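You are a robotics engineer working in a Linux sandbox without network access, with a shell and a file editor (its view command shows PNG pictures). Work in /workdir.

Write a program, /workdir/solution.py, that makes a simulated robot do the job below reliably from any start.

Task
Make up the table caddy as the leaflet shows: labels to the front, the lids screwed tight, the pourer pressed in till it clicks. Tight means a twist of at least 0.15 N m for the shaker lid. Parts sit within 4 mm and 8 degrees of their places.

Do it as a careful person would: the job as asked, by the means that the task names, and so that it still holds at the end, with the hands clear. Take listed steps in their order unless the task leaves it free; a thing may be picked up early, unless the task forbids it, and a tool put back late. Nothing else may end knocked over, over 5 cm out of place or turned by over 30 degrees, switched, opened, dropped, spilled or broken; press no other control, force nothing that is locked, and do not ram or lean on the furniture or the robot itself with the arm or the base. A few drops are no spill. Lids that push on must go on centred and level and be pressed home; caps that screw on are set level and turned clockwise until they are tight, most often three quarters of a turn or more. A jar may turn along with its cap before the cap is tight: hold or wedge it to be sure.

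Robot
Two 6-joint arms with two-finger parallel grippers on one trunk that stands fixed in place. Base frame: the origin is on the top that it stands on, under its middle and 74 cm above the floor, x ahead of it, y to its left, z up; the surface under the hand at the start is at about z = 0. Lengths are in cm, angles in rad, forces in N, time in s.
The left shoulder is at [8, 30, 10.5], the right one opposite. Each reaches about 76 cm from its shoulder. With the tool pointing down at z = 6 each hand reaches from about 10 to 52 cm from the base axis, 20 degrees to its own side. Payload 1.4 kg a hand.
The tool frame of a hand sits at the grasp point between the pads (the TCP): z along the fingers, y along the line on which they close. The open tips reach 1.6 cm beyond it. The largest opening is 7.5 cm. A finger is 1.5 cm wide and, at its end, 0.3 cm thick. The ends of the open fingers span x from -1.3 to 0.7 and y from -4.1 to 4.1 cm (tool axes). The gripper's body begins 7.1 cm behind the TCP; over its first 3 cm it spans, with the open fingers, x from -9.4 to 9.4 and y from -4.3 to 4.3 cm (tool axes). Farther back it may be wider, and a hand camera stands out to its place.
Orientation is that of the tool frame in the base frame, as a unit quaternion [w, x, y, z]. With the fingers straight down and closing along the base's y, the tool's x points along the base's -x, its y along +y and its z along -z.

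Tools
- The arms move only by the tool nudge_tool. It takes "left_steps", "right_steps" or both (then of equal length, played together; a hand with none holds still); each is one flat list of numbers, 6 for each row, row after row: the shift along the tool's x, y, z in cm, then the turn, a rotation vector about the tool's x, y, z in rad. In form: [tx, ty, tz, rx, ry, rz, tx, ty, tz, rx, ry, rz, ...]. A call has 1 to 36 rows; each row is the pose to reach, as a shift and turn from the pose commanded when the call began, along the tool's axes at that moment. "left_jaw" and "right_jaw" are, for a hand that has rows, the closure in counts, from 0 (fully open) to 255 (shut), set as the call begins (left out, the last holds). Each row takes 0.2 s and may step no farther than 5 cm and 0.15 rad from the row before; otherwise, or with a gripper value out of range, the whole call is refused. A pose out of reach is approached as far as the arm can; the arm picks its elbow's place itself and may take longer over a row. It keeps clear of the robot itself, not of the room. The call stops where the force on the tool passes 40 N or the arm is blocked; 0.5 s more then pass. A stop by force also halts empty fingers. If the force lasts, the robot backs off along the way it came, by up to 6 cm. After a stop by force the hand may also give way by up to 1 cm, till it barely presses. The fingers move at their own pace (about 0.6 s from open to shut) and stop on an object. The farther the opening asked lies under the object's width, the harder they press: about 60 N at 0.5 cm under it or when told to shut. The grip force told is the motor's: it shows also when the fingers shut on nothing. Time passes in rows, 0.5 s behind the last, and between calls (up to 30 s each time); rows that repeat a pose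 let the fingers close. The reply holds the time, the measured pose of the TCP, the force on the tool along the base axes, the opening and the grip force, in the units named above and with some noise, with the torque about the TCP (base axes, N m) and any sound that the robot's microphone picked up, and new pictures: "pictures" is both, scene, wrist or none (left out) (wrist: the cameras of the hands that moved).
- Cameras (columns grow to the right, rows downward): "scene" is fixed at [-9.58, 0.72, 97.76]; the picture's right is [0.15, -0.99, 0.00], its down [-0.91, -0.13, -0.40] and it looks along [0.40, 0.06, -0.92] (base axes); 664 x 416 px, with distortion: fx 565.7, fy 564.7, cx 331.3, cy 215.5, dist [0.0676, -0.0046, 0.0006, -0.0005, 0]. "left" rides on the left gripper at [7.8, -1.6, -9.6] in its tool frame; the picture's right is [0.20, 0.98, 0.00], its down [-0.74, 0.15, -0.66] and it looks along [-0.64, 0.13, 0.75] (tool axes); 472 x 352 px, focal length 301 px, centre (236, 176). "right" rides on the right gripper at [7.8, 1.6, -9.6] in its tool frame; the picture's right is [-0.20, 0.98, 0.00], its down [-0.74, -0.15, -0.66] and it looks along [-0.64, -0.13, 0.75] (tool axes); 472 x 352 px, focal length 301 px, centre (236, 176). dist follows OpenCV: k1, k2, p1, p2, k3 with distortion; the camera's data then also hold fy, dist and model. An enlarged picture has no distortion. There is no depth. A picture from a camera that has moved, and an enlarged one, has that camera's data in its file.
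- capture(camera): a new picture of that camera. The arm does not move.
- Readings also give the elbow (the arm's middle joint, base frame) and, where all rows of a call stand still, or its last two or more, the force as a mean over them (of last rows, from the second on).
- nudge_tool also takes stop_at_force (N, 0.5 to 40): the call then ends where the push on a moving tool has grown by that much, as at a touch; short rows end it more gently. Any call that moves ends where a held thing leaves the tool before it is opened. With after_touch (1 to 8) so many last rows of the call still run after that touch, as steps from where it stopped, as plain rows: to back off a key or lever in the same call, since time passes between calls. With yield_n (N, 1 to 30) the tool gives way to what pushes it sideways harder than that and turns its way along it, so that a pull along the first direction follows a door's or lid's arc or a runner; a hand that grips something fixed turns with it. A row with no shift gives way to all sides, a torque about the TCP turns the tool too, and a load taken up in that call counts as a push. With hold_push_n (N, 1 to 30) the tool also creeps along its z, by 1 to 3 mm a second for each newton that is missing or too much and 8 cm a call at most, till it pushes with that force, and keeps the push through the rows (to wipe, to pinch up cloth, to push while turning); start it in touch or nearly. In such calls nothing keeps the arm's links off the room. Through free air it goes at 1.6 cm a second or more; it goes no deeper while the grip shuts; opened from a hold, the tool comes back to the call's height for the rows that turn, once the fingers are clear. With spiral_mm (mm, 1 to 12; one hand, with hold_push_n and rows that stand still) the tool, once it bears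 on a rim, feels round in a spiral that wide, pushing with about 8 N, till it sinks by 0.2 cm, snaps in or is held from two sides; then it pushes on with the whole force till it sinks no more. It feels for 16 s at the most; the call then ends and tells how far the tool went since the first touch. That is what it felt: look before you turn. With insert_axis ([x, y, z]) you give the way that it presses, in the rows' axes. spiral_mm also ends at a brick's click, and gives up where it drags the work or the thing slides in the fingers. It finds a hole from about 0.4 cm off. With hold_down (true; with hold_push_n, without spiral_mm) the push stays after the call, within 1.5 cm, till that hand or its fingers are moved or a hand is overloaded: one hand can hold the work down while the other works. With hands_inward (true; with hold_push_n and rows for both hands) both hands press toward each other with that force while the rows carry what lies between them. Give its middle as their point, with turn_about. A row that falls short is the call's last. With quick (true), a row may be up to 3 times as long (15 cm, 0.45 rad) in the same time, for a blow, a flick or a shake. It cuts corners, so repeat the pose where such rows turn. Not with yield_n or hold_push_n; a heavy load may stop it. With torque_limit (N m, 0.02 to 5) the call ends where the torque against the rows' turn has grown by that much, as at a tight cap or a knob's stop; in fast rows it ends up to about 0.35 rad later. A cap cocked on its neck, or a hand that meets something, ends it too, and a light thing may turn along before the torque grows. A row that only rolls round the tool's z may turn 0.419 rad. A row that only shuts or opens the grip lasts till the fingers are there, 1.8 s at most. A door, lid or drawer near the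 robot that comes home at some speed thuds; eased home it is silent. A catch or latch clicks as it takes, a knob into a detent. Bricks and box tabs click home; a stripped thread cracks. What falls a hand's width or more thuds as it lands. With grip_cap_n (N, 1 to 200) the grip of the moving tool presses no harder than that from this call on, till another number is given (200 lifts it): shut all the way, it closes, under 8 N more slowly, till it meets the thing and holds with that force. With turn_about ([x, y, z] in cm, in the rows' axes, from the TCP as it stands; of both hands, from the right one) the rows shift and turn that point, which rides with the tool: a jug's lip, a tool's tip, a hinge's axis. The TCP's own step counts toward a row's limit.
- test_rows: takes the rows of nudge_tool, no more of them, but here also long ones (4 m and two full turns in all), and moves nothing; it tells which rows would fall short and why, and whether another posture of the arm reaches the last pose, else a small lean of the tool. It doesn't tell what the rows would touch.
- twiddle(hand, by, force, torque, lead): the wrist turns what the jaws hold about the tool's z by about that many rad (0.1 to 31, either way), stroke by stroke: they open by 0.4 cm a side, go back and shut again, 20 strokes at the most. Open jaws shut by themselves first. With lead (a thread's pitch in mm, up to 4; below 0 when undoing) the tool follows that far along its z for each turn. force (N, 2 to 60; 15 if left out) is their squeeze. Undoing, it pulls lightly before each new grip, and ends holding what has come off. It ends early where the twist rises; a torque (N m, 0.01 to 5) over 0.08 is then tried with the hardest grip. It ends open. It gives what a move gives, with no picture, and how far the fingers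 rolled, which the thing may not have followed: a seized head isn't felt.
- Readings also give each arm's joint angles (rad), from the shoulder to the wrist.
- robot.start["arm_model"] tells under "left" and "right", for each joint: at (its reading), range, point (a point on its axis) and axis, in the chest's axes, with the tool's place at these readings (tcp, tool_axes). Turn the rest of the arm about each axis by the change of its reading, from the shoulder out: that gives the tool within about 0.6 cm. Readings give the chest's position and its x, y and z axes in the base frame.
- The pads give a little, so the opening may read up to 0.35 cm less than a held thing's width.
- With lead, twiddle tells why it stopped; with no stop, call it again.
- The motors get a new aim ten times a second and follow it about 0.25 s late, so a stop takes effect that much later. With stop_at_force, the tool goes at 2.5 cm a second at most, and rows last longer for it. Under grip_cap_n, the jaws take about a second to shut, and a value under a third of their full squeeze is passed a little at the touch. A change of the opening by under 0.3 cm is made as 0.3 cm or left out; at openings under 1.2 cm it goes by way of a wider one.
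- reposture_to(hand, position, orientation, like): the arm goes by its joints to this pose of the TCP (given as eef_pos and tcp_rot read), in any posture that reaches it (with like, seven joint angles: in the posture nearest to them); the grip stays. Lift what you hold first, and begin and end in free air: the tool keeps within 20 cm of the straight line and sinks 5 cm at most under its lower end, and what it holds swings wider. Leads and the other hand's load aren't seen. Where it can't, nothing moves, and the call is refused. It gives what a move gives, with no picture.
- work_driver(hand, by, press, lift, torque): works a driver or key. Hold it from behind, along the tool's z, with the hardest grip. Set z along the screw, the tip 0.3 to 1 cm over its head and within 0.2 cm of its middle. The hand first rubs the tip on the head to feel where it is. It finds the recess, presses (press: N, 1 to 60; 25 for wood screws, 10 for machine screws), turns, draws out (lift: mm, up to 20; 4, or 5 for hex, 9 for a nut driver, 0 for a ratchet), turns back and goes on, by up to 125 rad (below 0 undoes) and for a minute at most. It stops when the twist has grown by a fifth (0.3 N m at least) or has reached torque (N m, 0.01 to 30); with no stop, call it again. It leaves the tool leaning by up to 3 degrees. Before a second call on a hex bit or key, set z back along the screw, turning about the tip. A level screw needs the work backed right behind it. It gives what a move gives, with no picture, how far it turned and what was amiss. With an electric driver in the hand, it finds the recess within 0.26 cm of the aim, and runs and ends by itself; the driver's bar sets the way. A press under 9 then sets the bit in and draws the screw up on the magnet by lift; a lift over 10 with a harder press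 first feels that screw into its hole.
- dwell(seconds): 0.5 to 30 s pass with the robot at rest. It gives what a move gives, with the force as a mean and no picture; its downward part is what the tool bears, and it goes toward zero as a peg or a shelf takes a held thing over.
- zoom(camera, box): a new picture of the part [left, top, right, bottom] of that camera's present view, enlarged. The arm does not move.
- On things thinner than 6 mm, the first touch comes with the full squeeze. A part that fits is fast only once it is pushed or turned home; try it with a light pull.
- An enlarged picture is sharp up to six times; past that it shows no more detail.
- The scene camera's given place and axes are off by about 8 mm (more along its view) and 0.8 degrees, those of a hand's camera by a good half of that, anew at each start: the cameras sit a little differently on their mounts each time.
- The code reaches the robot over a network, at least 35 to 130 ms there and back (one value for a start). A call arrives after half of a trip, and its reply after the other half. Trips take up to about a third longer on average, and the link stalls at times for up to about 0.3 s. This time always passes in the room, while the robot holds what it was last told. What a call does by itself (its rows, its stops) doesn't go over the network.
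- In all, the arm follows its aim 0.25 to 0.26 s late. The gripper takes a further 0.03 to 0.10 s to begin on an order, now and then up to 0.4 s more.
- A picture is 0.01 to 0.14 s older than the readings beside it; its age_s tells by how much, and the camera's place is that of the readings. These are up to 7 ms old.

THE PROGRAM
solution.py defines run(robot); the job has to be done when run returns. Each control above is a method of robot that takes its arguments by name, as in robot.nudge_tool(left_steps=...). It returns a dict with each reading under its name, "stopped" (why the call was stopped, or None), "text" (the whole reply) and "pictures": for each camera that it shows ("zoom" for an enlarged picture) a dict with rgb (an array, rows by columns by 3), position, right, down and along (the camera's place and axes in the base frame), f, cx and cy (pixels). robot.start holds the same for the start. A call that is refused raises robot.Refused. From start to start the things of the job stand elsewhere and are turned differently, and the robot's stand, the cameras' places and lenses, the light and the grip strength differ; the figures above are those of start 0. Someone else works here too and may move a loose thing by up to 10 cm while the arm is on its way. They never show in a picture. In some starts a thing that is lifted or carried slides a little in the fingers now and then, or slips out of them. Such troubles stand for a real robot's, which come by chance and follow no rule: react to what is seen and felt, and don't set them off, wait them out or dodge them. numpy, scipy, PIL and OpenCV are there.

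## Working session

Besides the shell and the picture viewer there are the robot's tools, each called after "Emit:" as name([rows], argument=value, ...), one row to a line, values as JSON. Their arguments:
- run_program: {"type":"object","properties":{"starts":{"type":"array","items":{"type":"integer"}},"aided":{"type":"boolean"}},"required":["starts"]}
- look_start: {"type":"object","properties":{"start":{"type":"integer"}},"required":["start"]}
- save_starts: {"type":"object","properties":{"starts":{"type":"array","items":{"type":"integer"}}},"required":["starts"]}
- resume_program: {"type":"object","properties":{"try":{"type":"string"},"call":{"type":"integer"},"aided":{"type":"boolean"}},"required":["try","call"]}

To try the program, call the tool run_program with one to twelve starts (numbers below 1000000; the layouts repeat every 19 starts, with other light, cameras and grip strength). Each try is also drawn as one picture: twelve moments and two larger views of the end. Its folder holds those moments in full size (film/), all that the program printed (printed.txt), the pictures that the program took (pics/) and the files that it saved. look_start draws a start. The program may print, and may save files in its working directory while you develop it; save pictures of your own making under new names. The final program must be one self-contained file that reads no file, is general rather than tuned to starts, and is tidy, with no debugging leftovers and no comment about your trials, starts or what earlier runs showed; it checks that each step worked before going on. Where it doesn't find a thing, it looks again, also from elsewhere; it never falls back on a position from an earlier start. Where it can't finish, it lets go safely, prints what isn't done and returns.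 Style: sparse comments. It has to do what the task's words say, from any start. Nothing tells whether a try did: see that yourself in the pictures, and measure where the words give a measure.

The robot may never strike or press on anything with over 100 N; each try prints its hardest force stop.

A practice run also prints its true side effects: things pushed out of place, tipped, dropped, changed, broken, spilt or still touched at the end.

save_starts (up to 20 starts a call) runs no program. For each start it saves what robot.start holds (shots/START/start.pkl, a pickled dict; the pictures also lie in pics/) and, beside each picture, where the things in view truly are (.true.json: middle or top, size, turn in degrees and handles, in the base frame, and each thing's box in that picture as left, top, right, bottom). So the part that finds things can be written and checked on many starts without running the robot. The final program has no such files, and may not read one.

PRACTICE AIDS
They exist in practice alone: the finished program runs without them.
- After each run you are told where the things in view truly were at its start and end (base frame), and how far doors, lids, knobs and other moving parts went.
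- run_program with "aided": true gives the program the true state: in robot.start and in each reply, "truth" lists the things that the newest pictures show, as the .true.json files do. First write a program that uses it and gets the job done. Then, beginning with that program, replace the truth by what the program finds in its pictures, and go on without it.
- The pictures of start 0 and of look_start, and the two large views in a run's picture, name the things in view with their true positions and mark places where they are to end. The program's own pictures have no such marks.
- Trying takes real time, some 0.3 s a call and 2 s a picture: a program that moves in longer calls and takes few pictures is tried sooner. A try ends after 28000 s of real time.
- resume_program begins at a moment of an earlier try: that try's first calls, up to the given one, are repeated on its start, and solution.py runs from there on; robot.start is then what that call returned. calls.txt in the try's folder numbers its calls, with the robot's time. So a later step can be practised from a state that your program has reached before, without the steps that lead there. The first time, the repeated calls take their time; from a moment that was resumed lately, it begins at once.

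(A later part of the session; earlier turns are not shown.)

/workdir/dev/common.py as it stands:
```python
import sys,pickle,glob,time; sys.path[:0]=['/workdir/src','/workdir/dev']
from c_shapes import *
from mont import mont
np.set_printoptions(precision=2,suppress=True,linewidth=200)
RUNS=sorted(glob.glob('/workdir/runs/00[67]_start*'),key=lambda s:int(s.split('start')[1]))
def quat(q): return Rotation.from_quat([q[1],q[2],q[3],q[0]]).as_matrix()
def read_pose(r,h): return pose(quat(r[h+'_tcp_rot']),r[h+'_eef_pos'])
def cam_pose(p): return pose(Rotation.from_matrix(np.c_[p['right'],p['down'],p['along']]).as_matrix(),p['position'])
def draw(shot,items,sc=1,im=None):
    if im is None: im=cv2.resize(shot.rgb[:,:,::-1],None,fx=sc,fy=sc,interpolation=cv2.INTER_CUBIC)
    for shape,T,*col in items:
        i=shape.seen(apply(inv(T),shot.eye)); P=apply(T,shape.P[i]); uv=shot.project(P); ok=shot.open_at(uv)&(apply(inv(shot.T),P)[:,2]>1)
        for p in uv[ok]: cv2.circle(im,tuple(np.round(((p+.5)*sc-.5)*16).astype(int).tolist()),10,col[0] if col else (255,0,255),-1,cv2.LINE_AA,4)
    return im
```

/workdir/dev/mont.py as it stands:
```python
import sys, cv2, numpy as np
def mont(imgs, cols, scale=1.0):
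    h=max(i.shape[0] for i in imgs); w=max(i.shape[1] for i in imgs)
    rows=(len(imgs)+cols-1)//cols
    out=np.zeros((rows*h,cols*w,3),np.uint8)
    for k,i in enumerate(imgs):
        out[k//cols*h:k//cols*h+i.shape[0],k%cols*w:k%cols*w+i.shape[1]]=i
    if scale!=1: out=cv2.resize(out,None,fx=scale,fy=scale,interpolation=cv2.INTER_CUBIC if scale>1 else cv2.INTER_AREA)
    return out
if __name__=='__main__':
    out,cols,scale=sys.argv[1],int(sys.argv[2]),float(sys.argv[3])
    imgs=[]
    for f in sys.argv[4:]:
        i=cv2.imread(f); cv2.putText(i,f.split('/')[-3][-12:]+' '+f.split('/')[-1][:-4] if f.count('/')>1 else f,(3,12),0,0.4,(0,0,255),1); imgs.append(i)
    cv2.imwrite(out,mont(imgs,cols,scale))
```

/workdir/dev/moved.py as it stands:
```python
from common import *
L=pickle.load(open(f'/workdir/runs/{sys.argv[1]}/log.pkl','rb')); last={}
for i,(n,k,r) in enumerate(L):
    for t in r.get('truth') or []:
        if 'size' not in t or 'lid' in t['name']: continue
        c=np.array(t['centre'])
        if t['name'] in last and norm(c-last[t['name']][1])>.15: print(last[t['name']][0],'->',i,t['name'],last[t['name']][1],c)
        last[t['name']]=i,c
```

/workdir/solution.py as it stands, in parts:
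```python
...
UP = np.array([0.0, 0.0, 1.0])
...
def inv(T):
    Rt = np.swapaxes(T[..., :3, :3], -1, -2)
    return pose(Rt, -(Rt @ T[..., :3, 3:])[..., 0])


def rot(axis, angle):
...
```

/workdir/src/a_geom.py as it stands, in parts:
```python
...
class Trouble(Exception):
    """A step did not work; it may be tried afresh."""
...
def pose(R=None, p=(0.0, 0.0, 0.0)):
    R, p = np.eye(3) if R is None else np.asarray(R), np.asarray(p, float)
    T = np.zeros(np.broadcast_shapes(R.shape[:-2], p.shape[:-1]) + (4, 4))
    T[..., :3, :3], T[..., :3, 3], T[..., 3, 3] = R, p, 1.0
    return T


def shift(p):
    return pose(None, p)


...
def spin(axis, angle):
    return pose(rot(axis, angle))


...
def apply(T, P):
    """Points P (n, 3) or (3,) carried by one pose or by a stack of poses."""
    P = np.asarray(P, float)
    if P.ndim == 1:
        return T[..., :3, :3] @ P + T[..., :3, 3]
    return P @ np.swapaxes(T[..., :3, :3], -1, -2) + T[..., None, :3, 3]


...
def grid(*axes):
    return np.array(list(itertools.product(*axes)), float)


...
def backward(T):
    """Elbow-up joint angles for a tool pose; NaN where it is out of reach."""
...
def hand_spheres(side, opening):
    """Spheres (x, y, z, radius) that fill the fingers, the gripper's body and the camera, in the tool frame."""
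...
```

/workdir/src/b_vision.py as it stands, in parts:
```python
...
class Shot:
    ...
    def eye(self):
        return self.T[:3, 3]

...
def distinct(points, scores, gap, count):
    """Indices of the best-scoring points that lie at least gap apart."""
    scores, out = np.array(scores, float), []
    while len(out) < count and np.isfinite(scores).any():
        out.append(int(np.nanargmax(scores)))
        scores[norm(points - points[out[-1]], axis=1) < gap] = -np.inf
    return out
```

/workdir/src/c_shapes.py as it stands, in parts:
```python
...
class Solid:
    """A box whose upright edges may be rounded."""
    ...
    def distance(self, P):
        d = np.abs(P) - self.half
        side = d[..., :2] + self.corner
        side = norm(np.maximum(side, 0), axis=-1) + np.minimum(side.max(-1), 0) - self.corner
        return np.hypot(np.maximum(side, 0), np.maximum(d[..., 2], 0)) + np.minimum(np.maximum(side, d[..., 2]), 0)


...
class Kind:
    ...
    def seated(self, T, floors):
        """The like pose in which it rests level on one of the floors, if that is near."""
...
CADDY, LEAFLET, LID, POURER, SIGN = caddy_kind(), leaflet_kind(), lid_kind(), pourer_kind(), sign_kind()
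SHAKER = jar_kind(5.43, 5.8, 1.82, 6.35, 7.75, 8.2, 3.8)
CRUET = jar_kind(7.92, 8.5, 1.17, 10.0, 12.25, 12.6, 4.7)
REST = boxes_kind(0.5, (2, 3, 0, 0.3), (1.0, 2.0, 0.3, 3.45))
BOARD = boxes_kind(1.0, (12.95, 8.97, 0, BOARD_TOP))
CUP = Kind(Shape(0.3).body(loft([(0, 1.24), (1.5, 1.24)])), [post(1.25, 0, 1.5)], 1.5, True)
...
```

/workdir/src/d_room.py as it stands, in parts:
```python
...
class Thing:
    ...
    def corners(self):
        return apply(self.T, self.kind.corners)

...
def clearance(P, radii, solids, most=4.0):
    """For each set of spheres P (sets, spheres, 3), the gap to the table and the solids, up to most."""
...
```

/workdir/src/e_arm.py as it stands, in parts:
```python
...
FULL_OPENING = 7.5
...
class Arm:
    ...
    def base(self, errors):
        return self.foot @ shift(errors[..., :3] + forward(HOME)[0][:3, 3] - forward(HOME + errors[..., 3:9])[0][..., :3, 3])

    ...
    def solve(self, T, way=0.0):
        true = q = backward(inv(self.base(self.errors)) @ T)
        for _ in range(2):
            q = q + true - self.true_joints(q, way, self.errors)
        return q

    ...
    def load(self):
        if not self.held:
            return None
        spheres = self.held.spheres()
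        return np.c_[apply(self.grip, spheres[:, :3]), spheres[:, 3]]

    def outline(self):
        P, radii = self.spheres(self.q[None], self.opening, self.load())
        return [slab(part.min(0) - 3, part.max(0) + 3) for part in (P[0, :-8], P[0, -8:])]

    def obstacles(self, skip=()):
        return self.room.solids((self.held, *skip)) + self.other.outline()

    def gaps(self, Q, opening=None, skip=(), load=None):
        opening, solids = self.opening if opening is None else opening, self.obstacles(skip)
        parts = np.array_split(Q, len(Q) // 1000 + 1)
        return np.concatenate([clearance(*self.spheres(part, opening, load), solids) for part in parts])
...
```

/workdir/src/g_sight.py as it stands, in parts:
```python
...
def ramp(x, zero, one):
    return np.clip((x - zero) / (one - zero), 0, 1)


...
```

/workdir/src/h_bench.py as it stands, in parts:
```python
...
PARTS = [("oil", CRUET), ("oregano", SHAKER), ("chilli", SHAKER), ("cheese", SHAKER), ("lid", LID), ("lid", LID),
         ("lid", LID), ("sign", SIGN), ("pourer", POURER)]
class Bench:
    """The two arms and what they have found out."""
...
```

```bash
cd /workdir && export OMP_NUM_THREADS=1 OPENBLAS_NUM_THREADS=1 && for r in 011_start11 011_start18 012_start12 012_start7 012_start15; do echo $r; python dev/moved.py $r | head -5; done; python - <<'E'
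import json
for s in (4,):
    d=json.load(open(f'/workdir/shots/{s}/pics/000_scene.true.json'))
    print(d.keys())
    for t in d['things']: print({k:v for k,v in t.items() if k!='box'})
E
cat runs/010_start4/printed.txt | tail -50 | cut -c1-170
```

```text
011_start11
74 -> 75 table number sign [ 35.7 -30.1   8.4] [ 35.4 -30.1   8.4]
011_start18
012_start12
012_start7
012_start15
dict_keys(['time_s', 'things'])
{'name': 'cheese shaker', 'centre': [41.0, 29.7, 4.9], 'size': [4.6, 4.6, 8.2], 'yaw': 96.0, 'tilt': 0, 'foot_top_z': [0.8, 9.0]}
{'name': 'chilli shaker', 'centre': [34.8, 38.8, 4.9], 'size': [4.6, 4.6, 8.2], 'yaw': 16.0, 'tilt': 0, 'foot_top_z': [0.8, 9.0]}
{'name': 'oregano shaker', 'centre': [36.4, -26.6, 4.9], 'size': [4.6, 4.6, 8.2], 'yaw': 52.0, 'tilt': 0, 'foot_top_z': [0.8, 9.0]}
{'name': 'oil cruet', 'centre': [27.9, -13.6, 7.1], 'size': [4.6, 4.6, 12.6], 'yaw': 173.0, 'tilt': 0, 'foot_top_z': [0.8, 13.4]}
{'name': 'table number sign', 'centre': [28.7, -20.9, 8.4], 'size': [5.6, 0.5, 14.2], 'yaw': -94.0, 'tilt': 0, 'foot_top_z': [1.3, 15.5]}
{'name': 'shaker lid', 'centre': [26.0, 29.9, 1.7], 'size': [4.4, 4.4, 1.8], 'yaw': 25.0, 'tilt': 0, 'foot_top_z': [0.8, 2.7]}
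{'name': 'shaker lid', 'centre': [25.7, 40.2, 1.7], 'size': [4.4, 4.4, 1.8], 'yaw': -90.0, 'tilt': 0, 'foot_top_z': [0.8, 2.7]}
{'name': 'shaker lid', 'centre': [19.8, -17.3, 1.7], 'size': [4.4, 4.4, 1.8], 'yaw': -165.0, 'tilt': 0, 'foot_top_z': [0.8, 2.7]}
{'name': 'oil pourer', 'centre': [21.5, -24.9, 4.1], 'size': [2.5, 2.5, 6.4], 'yaw': -94.0, 'tilt': 0, 'foot_top_z': [0.9, 7.3]}
{'name': 'white parts board', 'centre': [31.7, 36.0, 0.4], 'size': [18.0, 26.0, 0.8], 'yaw': -90.0, 'tilt': 0, 'foot_top_z': [0.0, 0.8]}
{'name': 'sign rest', 'centre': [28.8, -20.8, 2.6], 'size': [6.0, 4.0, 3.5], 'yaw': -94.0, 'tilt': 0, 'foot_top_z': [0.8, 4.3]}
{'name': 'grey parts board', 'centre': [29.3, -20.9, 1.1], 'size': [18.0, 26.0, 2.2], 'yaw': -94.0, 'tilt': 0, 'foot_top_z': [0.0, 2.3]}
{'name': 'napkin', 'centre': [31.2, -47.1, 1.6], 'corners': [[19.9, -47.9, 0.5], [34.9, -57.4, 1.3], [41.0, -34.5, 0.1], [24.4, -34.2, 1.3]], 'top_z': 5.5, 'own_corners': [[35.2, -50.3, 0.1], [30.0, -56.2, 1.6], [20.8, -44.1, 0.1], [41.0, -34.5, 0.1]], 'lies_open': 0.34}
{'name': 'table caddy', 'centre': [32.7, 8.0, 2.5], 'size': [31.0, 10.0, 5.0], 'yaw': -90.0, 'tilt': 0, 'foot_top_z': [0.0, 5.0]}
{'name': 'caddy leaflet', 'centre': [55.9, 3.1, 13.3], 'size': [42.0, 19.3, 26.5], 'yaw': -86.0, 'tilt': 0, 'foot_top_z': [0.0, 26.5]}
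   settle 1 | stop None F [0.0, -0.6, -0.2] M [0.03, 0.01, -0.02] op 6.77 0.2 err [-0.03 -0.01 -0.02 -0.14 -0.17  0.12] []
shut | stop None F [-0.1, -0.5, 0.6] M [0.02, 0.02, 0.0] op 4.28 54.1 err [ 0.03 -0.02 -0.04 -0.15  0.23  0.  ] []
lift | stop None F [0.1, 0.5, -0.6] M [-0.03, -0.02, -0.04] op 4.28 54.1  []
    truth shaker lid [26.0, 30.0, 5.6] 26.0 0 [4.7, 6.6]
    held off [0.02 0.06 0.03]
   settle 10 | stop None F [0.6, 0.6, 0.2] M [0.02, 0.04, 0.02] op 4.28 54.2 err [-0.05  0.02 -0.04  0.09 -0.01 -0.06] []
    truth shaker lid [31.1, 19.6, 10.8] 12.0 0 [9.8, 11.7]
set | stop None F [1.3, 1.9, 8.1] M [0.06, 0.19, -0.02] op 4.28 54.1 err [ 0.11  0.   -0.09  0.18 -0.06  0.12] []
    truth shaker lid [31.3, 19.6, 9.6] 12.0 0 [8.6, 10.5]
turn 1.39 z 10.35 [0.3, 0.5, 3.2] [0.14, 0.06, 0.06] [31.2, 19.6, 9.5] -22.0 1 None
turn 0.83 z 10.32 [-1.5, -0.1, 2.4] [0.02, 0.05, 0.06] [31.2, 19.6, 9.5] -56.0 1 None
turn 0.30 z 10.29 [-1.5, 1.6, 2.2] [-0.02, 0.03, 0.03] [31.1, 19.6, 9.5] -91.0 1 None
turn -0.22 z 10.28 [2.6, -1.4, 4.6] [0.03, 0.1, 0.07] [31.1, 19.6, 9.5] -125.0 1 None
turn -0.75 z 10.23 [0.4, -1.1, 1.3] [0.0, 0.09, 0.06] [31.2, 19.6, 9.4] -159.0 1 None
turn -1.31 z 10.21 [0.4, -2.0, 5.2] [0.02, 0.16, 0.05] [31.2, 19.7, 9.4] 166.0 1 None
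    truth cheese shaker [31.2, 19.7, 5.1] -93.0 1 [1.0, 9.3]
open | stop None F [0.1, 0.0, -0.4] M [-0.02, -0.01, -0.02] op 5.78 0.1  []
shut | stop None F [-0.2, 0.0, 0.1] M [-0.02, -0.03, -0.02] op 4.28 54.0  []
turn 1.39 z 10.14 [1.2, 0.3, 3.8] [0.05, 0.09, 0.03] [31.3, 19.6, 9.4] 132.0 1 None
turn 0.83 z 10.12 [-0.1, -0.4, 1.4] [-0.04, 0.05, 0.07] [31.2, 19.6, 9.4] 98.0 1 None
turn 0.30 z 10.10 [1.0, 0.8, 3.3] [-0.1, 0.11, 0.04] [31.1, 19.6, 9.3] 64.0 1 None
turn -0.22 z 10.07 [0.7, -1.6, 2.7] [-0.09, 0.03, 0.07] [31.1, 19.7, 9.3] 29.0 2 None
turn -0.74 z 10.05 [0.5, -1.8, 3.1] [-0.01, 0.06, 0.02] [31.1, 19.7, 9.3] -5.0 2 None
turn -1.30 z 10.01 [0.3, -1.4, 5.1] [-0.05, 0.11, 0.03] [31.1, 19.8, 9.3] -40.0 2 None
    truth cheese shaker [31.2, 19.7, 5.2] -94.0 2 [1.0, 9.3]
open | stop None F [-0.8, -0.2, -0.3] M [-0.01, 0.01, 0.0] op 5.78 0.1  []
shut | stop None F [0.5, 0.0, 0.2] M [0.0, -0.04, -0.01] op 4.25 54.2  []
turn 1.39 z 9.92 [1.4, -0.3, 3.7] [-0.03, 0.08, 0.08] [31.2, 19.7, 9.2] -73.0 1 None
turn 0.83 z 9.90 [-0.8, 2.1, 3.5] [-0.03, 0.02, 0.05] [31.2, 19.7, 9.2] -107.0 1 None
turn 0.30 z 9.87 [-0.7, -0.6, 2.2] [-0.05, 0.09, 0.05] [31.2, 19.7, 9.2] -142.0 1 None
turn -0.22 z 9.85 [-1.5, -0.6, 2.5] [-0.09, 0.05, 0.06] [31.1, 19.7, 9.1] -176.0 1 None
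turn -0.75 z 9.85 [-1.3, -0.5, 2.1] [-0.01, 0.05, 0.07] [31.2, 19.7, 9.1] 150.0 1 None
turn -1.31 z 9.84 [0.8, -1.5, 5.3] [0.0, 0.16, 0.08] [31.2, 19.8, 9.1] 115.0 1 None
    truth cheese shaker [31.2, 19.7, 5.2] -94.0 1 [1.0, 9.3]
open | stop None F [-0.5, -0.2, 0.0] M [-0.04, -0.01, 0.01] op 5.85 0.0  []
shut | stop None F [0.1, 0.2, 0.3] M [0.01, -0.04, 0.0] op 4.22 53.5  []
turn 1.39 z 9.80 [-0.2, 1.4, 4.2] [-0.01, 0.06, 0.05] [31.3, 19.7, 9.0] 82.0 0 None
turn 0.83 z 9.75 [-0.2, 0.5, 3.8] [0.01, 0.02, 0.05] [31.2, 19.7, 9.0] 48.0 1 None
turn 0.32 z 9.72 [2.3, 0.9, 4.4] [-0.14, 0.17, 0.27] [31.2, 19.7, 9.0] 15.0 1 None
turn 0.15 z 9.72 [1.0, -0.5, -0.7] [-0.02, 0.0, -0.01] [31.1, 19.4, 9.0] 3.0 1 stopped in row 4 (left hand): the torque grew by the amount asked; the commanded pose is no
elbow: [-0.6, -21.6, 33.69]
left joints allow a turn about the tool's z of: [2.269, -1.92]
chest position: [-0.01, 0.0, 10.49]
chest axes: [[1.0, 0.0, 0.0], [0.0, 1.0, 0.0], [0.0, 0.0, 1.0]]
stopped in row 4 (left hand): the torque grew by the amount asked; the commanded pose is now the measured one
    truth cheese shaker [31.2, 19.4, 5.1] -99.0 1 [1.0, 9.2]
open | stop None F [0.6, 0.0, 0.0] M [0.0, 0.0, -0.04] op 5.81 0.1  []
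    truth shaker lid [31.2, 19.4, 8.9] 3.0 0 [8.0, 9.9]
    truth cheese shaker [31.2, 19.4, 5.1] -99.0 0 [1.0, 9.2]
calls 199 cpu 13
```

```bash
cd /workdir && export OMP_NUM_THREADS=1 OPENBLAS_NUM_THREADS=1 && cat > src/i_plan.py <<'E'
from h_bench import *  # BUILD


# ---------------------------------------------------------------- choosing holds

DOWN = pose(np.diag([-1.0, 1.0, -1.0]))
SPARE, LIFT, REGRASP = 2.0, 3.8, 6.0


def raised(T, height):
    return shift(height * UP) @ T


def backed(T, distance):
    return T @ shift(-np.multiply.outer(distance, UP))


class Holds:
    """The ways to take a kind of thing: tool poses G in its frame, and for each the width, drawback and standoff.

    A family is (width, drawback, turns about the thing's axis, tilts from above, heights on the axis, depths short of it).
    """

    def __init__(self, kind, *families):
        rows = np.concatenate([grid([width], [drawback], *rest) for width, drawback, *rest in families])
        width, drawback, turn, tilt, height, depth = rows.T
        G = backed(pose(rot(2, np.radians(turn)) @ rot(1, np.radians(tilt)), np.outer(height, UP)) @ DOWN, depth)
        backs, gaps = np.arange(0, 8.1, 0.5), np.zeros((17, len(G)))
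        solids = [Solid(raised(s.T, 50), s.half, s.corner) for s in kind.solids]
        for w in np.unique(width):
            hand = hand_spheres(1, min(w + SPARE, FULL_OPENING))
            for i, back in enumerate(backs):
                gaps[i, width == w] = clearance(apply(raised(backed(G[width == w], back), 50), hand[:, :3]), hand[:, 3], solids)
        keep = (gaps.min(0) > 0.5) & (gaps[-1] > 1.3)
        self.G, self.width, self.tilt = G[keep], width[keep], tilt[keep]
        self.drawback = (drawback + 0.6 * depth + np.minimum(np.abs(tilt), 45) / 45)[keep]
        self.standoff = np.maximum(backs[(gaps > 1.3).argmax(0)], 2.5)[keep]


def jar_holds(kind, heights):
    tilts = range(-120, 121, 15)
    return Holds(kind, (4.6, 0, range(0, 360, 90), tilts, heights, (0, 0.8)),
                 (5.9, 2, range(45, 360, 90), tilts, heights, (0, 0.8)))


ROUND = range(0, 360, 15)
HOLDS = {
    SHAKER: jar_holds(SHAKER, (3.2, 4.6)),
    CRUET: jar_holds(CRUET, (4.4, 6.0, 7.3)),
    LID: Holds(LID, (4.4, 0, ROUND, range(-180, 180, 15), [0.9], [1.0])),
    POURER: Holds(POURER, (2.5, 0, ROUND, range(-30, 31, 15), [1.95], [1.0]),
                  (2.5, 0, ROUND, [s * t for s in (-1, 1) for t in range(45, 106, 15)], [2.2], [1.1])),
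    SIGN: Holds(SIGN, (0.48, 0, (90, 270), range(-105, 106, 15), (10.2, 11.7), [0]),
                (5.56, 2, (0, 180), range(-105, 106, 15), [11.5], (0, 1.45))),
}


def awkwardness(arm, thing, poses, lift, among=True):
    """For each pose of a thing and each hold on it, how hard it is for the arm to come and go; inf if it can't."""
    holds = HOLDS[thing.kind]
    tools = poses[:, None] @ holds.G
    cost = np.full(tools.shape[:2], np.inf)
    for width in np.unique(holds.width):
        opening = min(width + SPARE, FULL_OPENING)
        hand = hand_spheres(arm.sign, opening)[::2]
        p, g = np.nonzero(among & (holds.width == width) & (tools[..., 2, 2] < 0.2))
        above = (tools[p, g, 2, :3] @ hand[:, :3].T - hand[:, 3]).min(1, initial=9) + tools[p, g, 2, 3] > 0
        p, g = p[above], g[above]
        T, back = tools[p, g], holds.standoff[g]
        stages = np.stack([T, backed(T, back / 2), backed(T, back), raised(T, lift)])
        near = (arm.leeway(backward(inv(arm.base(arm.errors)) @ stages) - arm.errors[3:9]) > 0).all(0)
        if near.any():
            Q, p, g = arm.solve(stages[:, near]), p[near], g[near]
            leeway = arm.leeway(Q).min(0)
            gap = arm.gaps(np.nan_to_num(Q).reshape(-1, 6), opening, (thing,), alone=True).reshape(4, -1).min(0)
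            hard = 3 * ramp(leeway, 0.25, 0.02) ** 2 + 3 * ramp(gap, 1.3, 0.1) ** 2 + holds.drawback[g]
            cost[p, g] = np.where((leeway > 0.02) & (gap > 0.12), hard, np.inf)
    return cost


def on_floor(kind, T, floor):
    return shift(np.multiply.outer(floor - apply(T, kind.corners)[..., 2].min(-1), UP)) @ T


def resting_places(thing, room, T):
    """Poses on the free table where a thing may be set down: the usual way up, or as it lies at T."""
    kind, y = thing.kind, room["caddy"].T[1, 3]
    solids = room.solids((thing,))
    spots = grid(np.arange(15, 34), y + np.arange(-22, 23), [0.4])
    gap = np.min([s.distance(apply(inv(s.T), spots)) for s in solids], 0)
    spots = spots[distinct(spots, np.minimum(gap, 8) + 0.01 * spots[:, 0], 5, 6)] * (1, 1, 0)
    ways = [next(R for R, lift in kind.rests if not lift)]
    level = kind.seated(on_floor(kind, T, 0), [0])
    if level is not None and abs(level[2, 2]) < 0.1 and kind is not SIGN:
        ways.append(level[:3, :3])
    R = (rot(2, np.radians(np.arange(0, 360, 20)))[:, None] @ ways).reshape(-1, 3, 3)
    poses = on_floor(kind, pose(R, spots[:, None] - R @ kind.middle).reshape(-1, 4, 4), 0)
    spheres = thing.spheres()
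    P = apply(poses, spheres[:, :3])
    return poses[np.min([s.distance(apply(inv(s.T), P)).min(1) for s in solids], 0) > 1.5]


@dataclass
class Goal:
    """Where a thing is to end, how high above that it is brought, and what each hold costs an arm there besides."""
    T: np.ndarray
    hover: float
    extra: object = lambda arm, poses, holds: 0.0


@dataclass
class Leg:
    """One carry: the thing, as the jaws will hold it, is taken from start to end."""
    arm: Arm
    hold: int
    start: np.ndarray
    end: np.ndarray
    final: bool
    cost: float


def plan(arms, thing, goal, whim):
    """The first leg of the easiest way to a goal; without one, to an upright stand. whim shuffles the choice."""
    kind, holds = thing.kind, HOLDS[thing.kind]
    rolls = np.radians([0, -12, 12, -24, 24] if kind.sides == 4 and abs(thing.T[2, 2]) < 0.3 else [0])
    starts = on_floor(kind, thing.T @ spin(2, rolls), thing.corners[:, 2].min())
    take = np.array([awkwardness(arm, thing, starts, LIFT) + 8 * np.abs(rolls)[:, None] for arm in arms])
    take += whim * arms[0].random.random(take.shape)
    put = np.full((2, 1, len(holds.G)), np.inf)
    ends = np.eye(4)[None]
    if goal:
        ends = goal.T @ (kind.symmetries[::15] if kind.round else kind.symmetries[:1])
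        put = np.array([awkwardness(arm, thing, ends, goal.hover) + goal.extra(arm, ends, holds) for arm in arms])
    finals = len(ends)
    if (take.min(1) + put.min(1)).min() > take.min() + put.min() + REGRASP or not goal or np.isinf(put.min()):
        places = resting_places(thing, arms[0].room, thing.T)
        between_ = np.array([awkwardness(arm, thing, places, LIFT) for arm in arms])
        to_go = np.where(places[:, 2, 2] > 0.9, 0 if not goal else np.inf, np.inf)
        for _ in range(3):
            onward = np.minimum(put.min(1), (between_ + to_go[:, None] + REGRASP).min(1))
            to_go = np.minimum(to_go, (between_ + onward[:, None]).min((0, 2)))
        ends, put = np.r_[ends, places], np.concatenate([put, between_ + to_go[:, None] + REGRASP], 1)
    total = take.min(1) + put.min(1)
    if np.isinf(total.min()):
        raise Trouble(f"no arm can bring the {thing.name} to its place")
    a, g = np.unravel_index(total.argmin(), total.shape)
    end = put[a, :, g].argmin()
    return Leg(arms[a], g, starts[take[a, :, g].argmin()], ends[end], end < finals, total.min())
E
python - <<'E'
def sub(f,a,b):
    s=open(f).read(); assert a in s,(f,a); open(f,'w').write(s.replace(a,b,1))
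sub('src/e_arm.py','''    def obstacles(self, skip=()):
        return self.room.solids((self.held, *skip)) + self.other.outline()

    def gaps(self, Q, opening=None, skip=(), load=None):
        opening, solids = self.opening if opening is None else opening, self.obstacles(skip)
''','''    def obstacles(self, skip=(), alone=False):
        return self.room.solids((self.held, *skip)) + ([] if alone else self.other.outline())

    def gaps(self, Q, opening=None, skip=(), load=None, alone=False):
        opening, solids = self.opening if opening is None else opening, self.obstacles(skip, alone)
''')
E
cat > dev/fake.py <<'E'
from common import *
import json
from types import SimpleNamespace as NS
from i_plan import *
FULL={'cheese':'cheese shaker','chilli':'chilli shaker','oregano':'oregano shaker','oil':'oil cruet','lid':'shaker lid','pourer':'oil pourer','sign':'table number sign','rest':'sign rest','leaflet':'caddy leaflet','caddy':'table caddy','board':'parts board'}
KINDS=dict(PARTS,caddy=CADDY,leaflet=LEAFLET,board=BOARD,cup=CUP,rest=REST)
def truth(s):
    T={}
    for c in ['scene','left','right']:
        for t in json.load(open(f'/workdir/shots/{s}/pics/000_{c}.true.json'))['things']:
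            if 'size' in t: T[(t['name'],tuple(t['centre']))]=t
    return list(T.values())
def bench(s):
    b=Bench(NS(start=pickle.load(open(f'/workdir/shots/{s}/start.pkl','rb'))))
    for a in b.arms: a.margin=1.3
    return b
E
python - <<'E'
import sys; sys.path[:0]=['/workdir/dev']
import time; t=time.time()
from fake import *
print(time.time()-t)
for k,h in HOLDS.items(): print(len(h.G),np.unique(h.standoff),np.unique(h.tilt))
for s in range(19): print(s,len(truth(s)),end='; ')
E
```

```text
1.6814751625061035
544 [2.5 3.  3.5 4.  4.5 5.  5.5] [-120. -105.  -90.  -75.  -60.  -45.  -30.  -15.    0.   15.   30.   45.   60.   75.   90.  105.  120.]
712 [2.5 3.  3.5 4.  4.5 5.  5.5 6.  7. ] [-120. -105.  -90.  -75.  -60.  -45.  -30.  -15.    0.   15.   30.   45.   60.   75.   90.  105.  120.]
576 [2.5] [-180. -165. -150. -135. -120. -105.  -90.  -75.  -60.  -45.  -30.  -15.    0.   15.   30.   45.   60.   75.   90.  105.  120.  135.  150.  165.]
360 [2.5] [-105.  -90.  -75.  -60.  -45.  -30.  -15.    0.   15.   30.   45.   60.   75.   90.  105.]
120 [2.5 3.  3.5 4.  5.  5.5 6.  6.5 7.  7.5] [-105.  -90.  -75.  -60.  -45.  -30.  -15.    0.   15.   30.   45.   60.   75.   90.  105.]
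0 14; 1 14; 2 12; 3 14; 4 14; 5 14; 6 14; 7 14; 8 15; 9 13; 10 13; 11 13; 12 14; 13 13; 14 13; 15 14; 16 14; 17 13; 18 14; 
```

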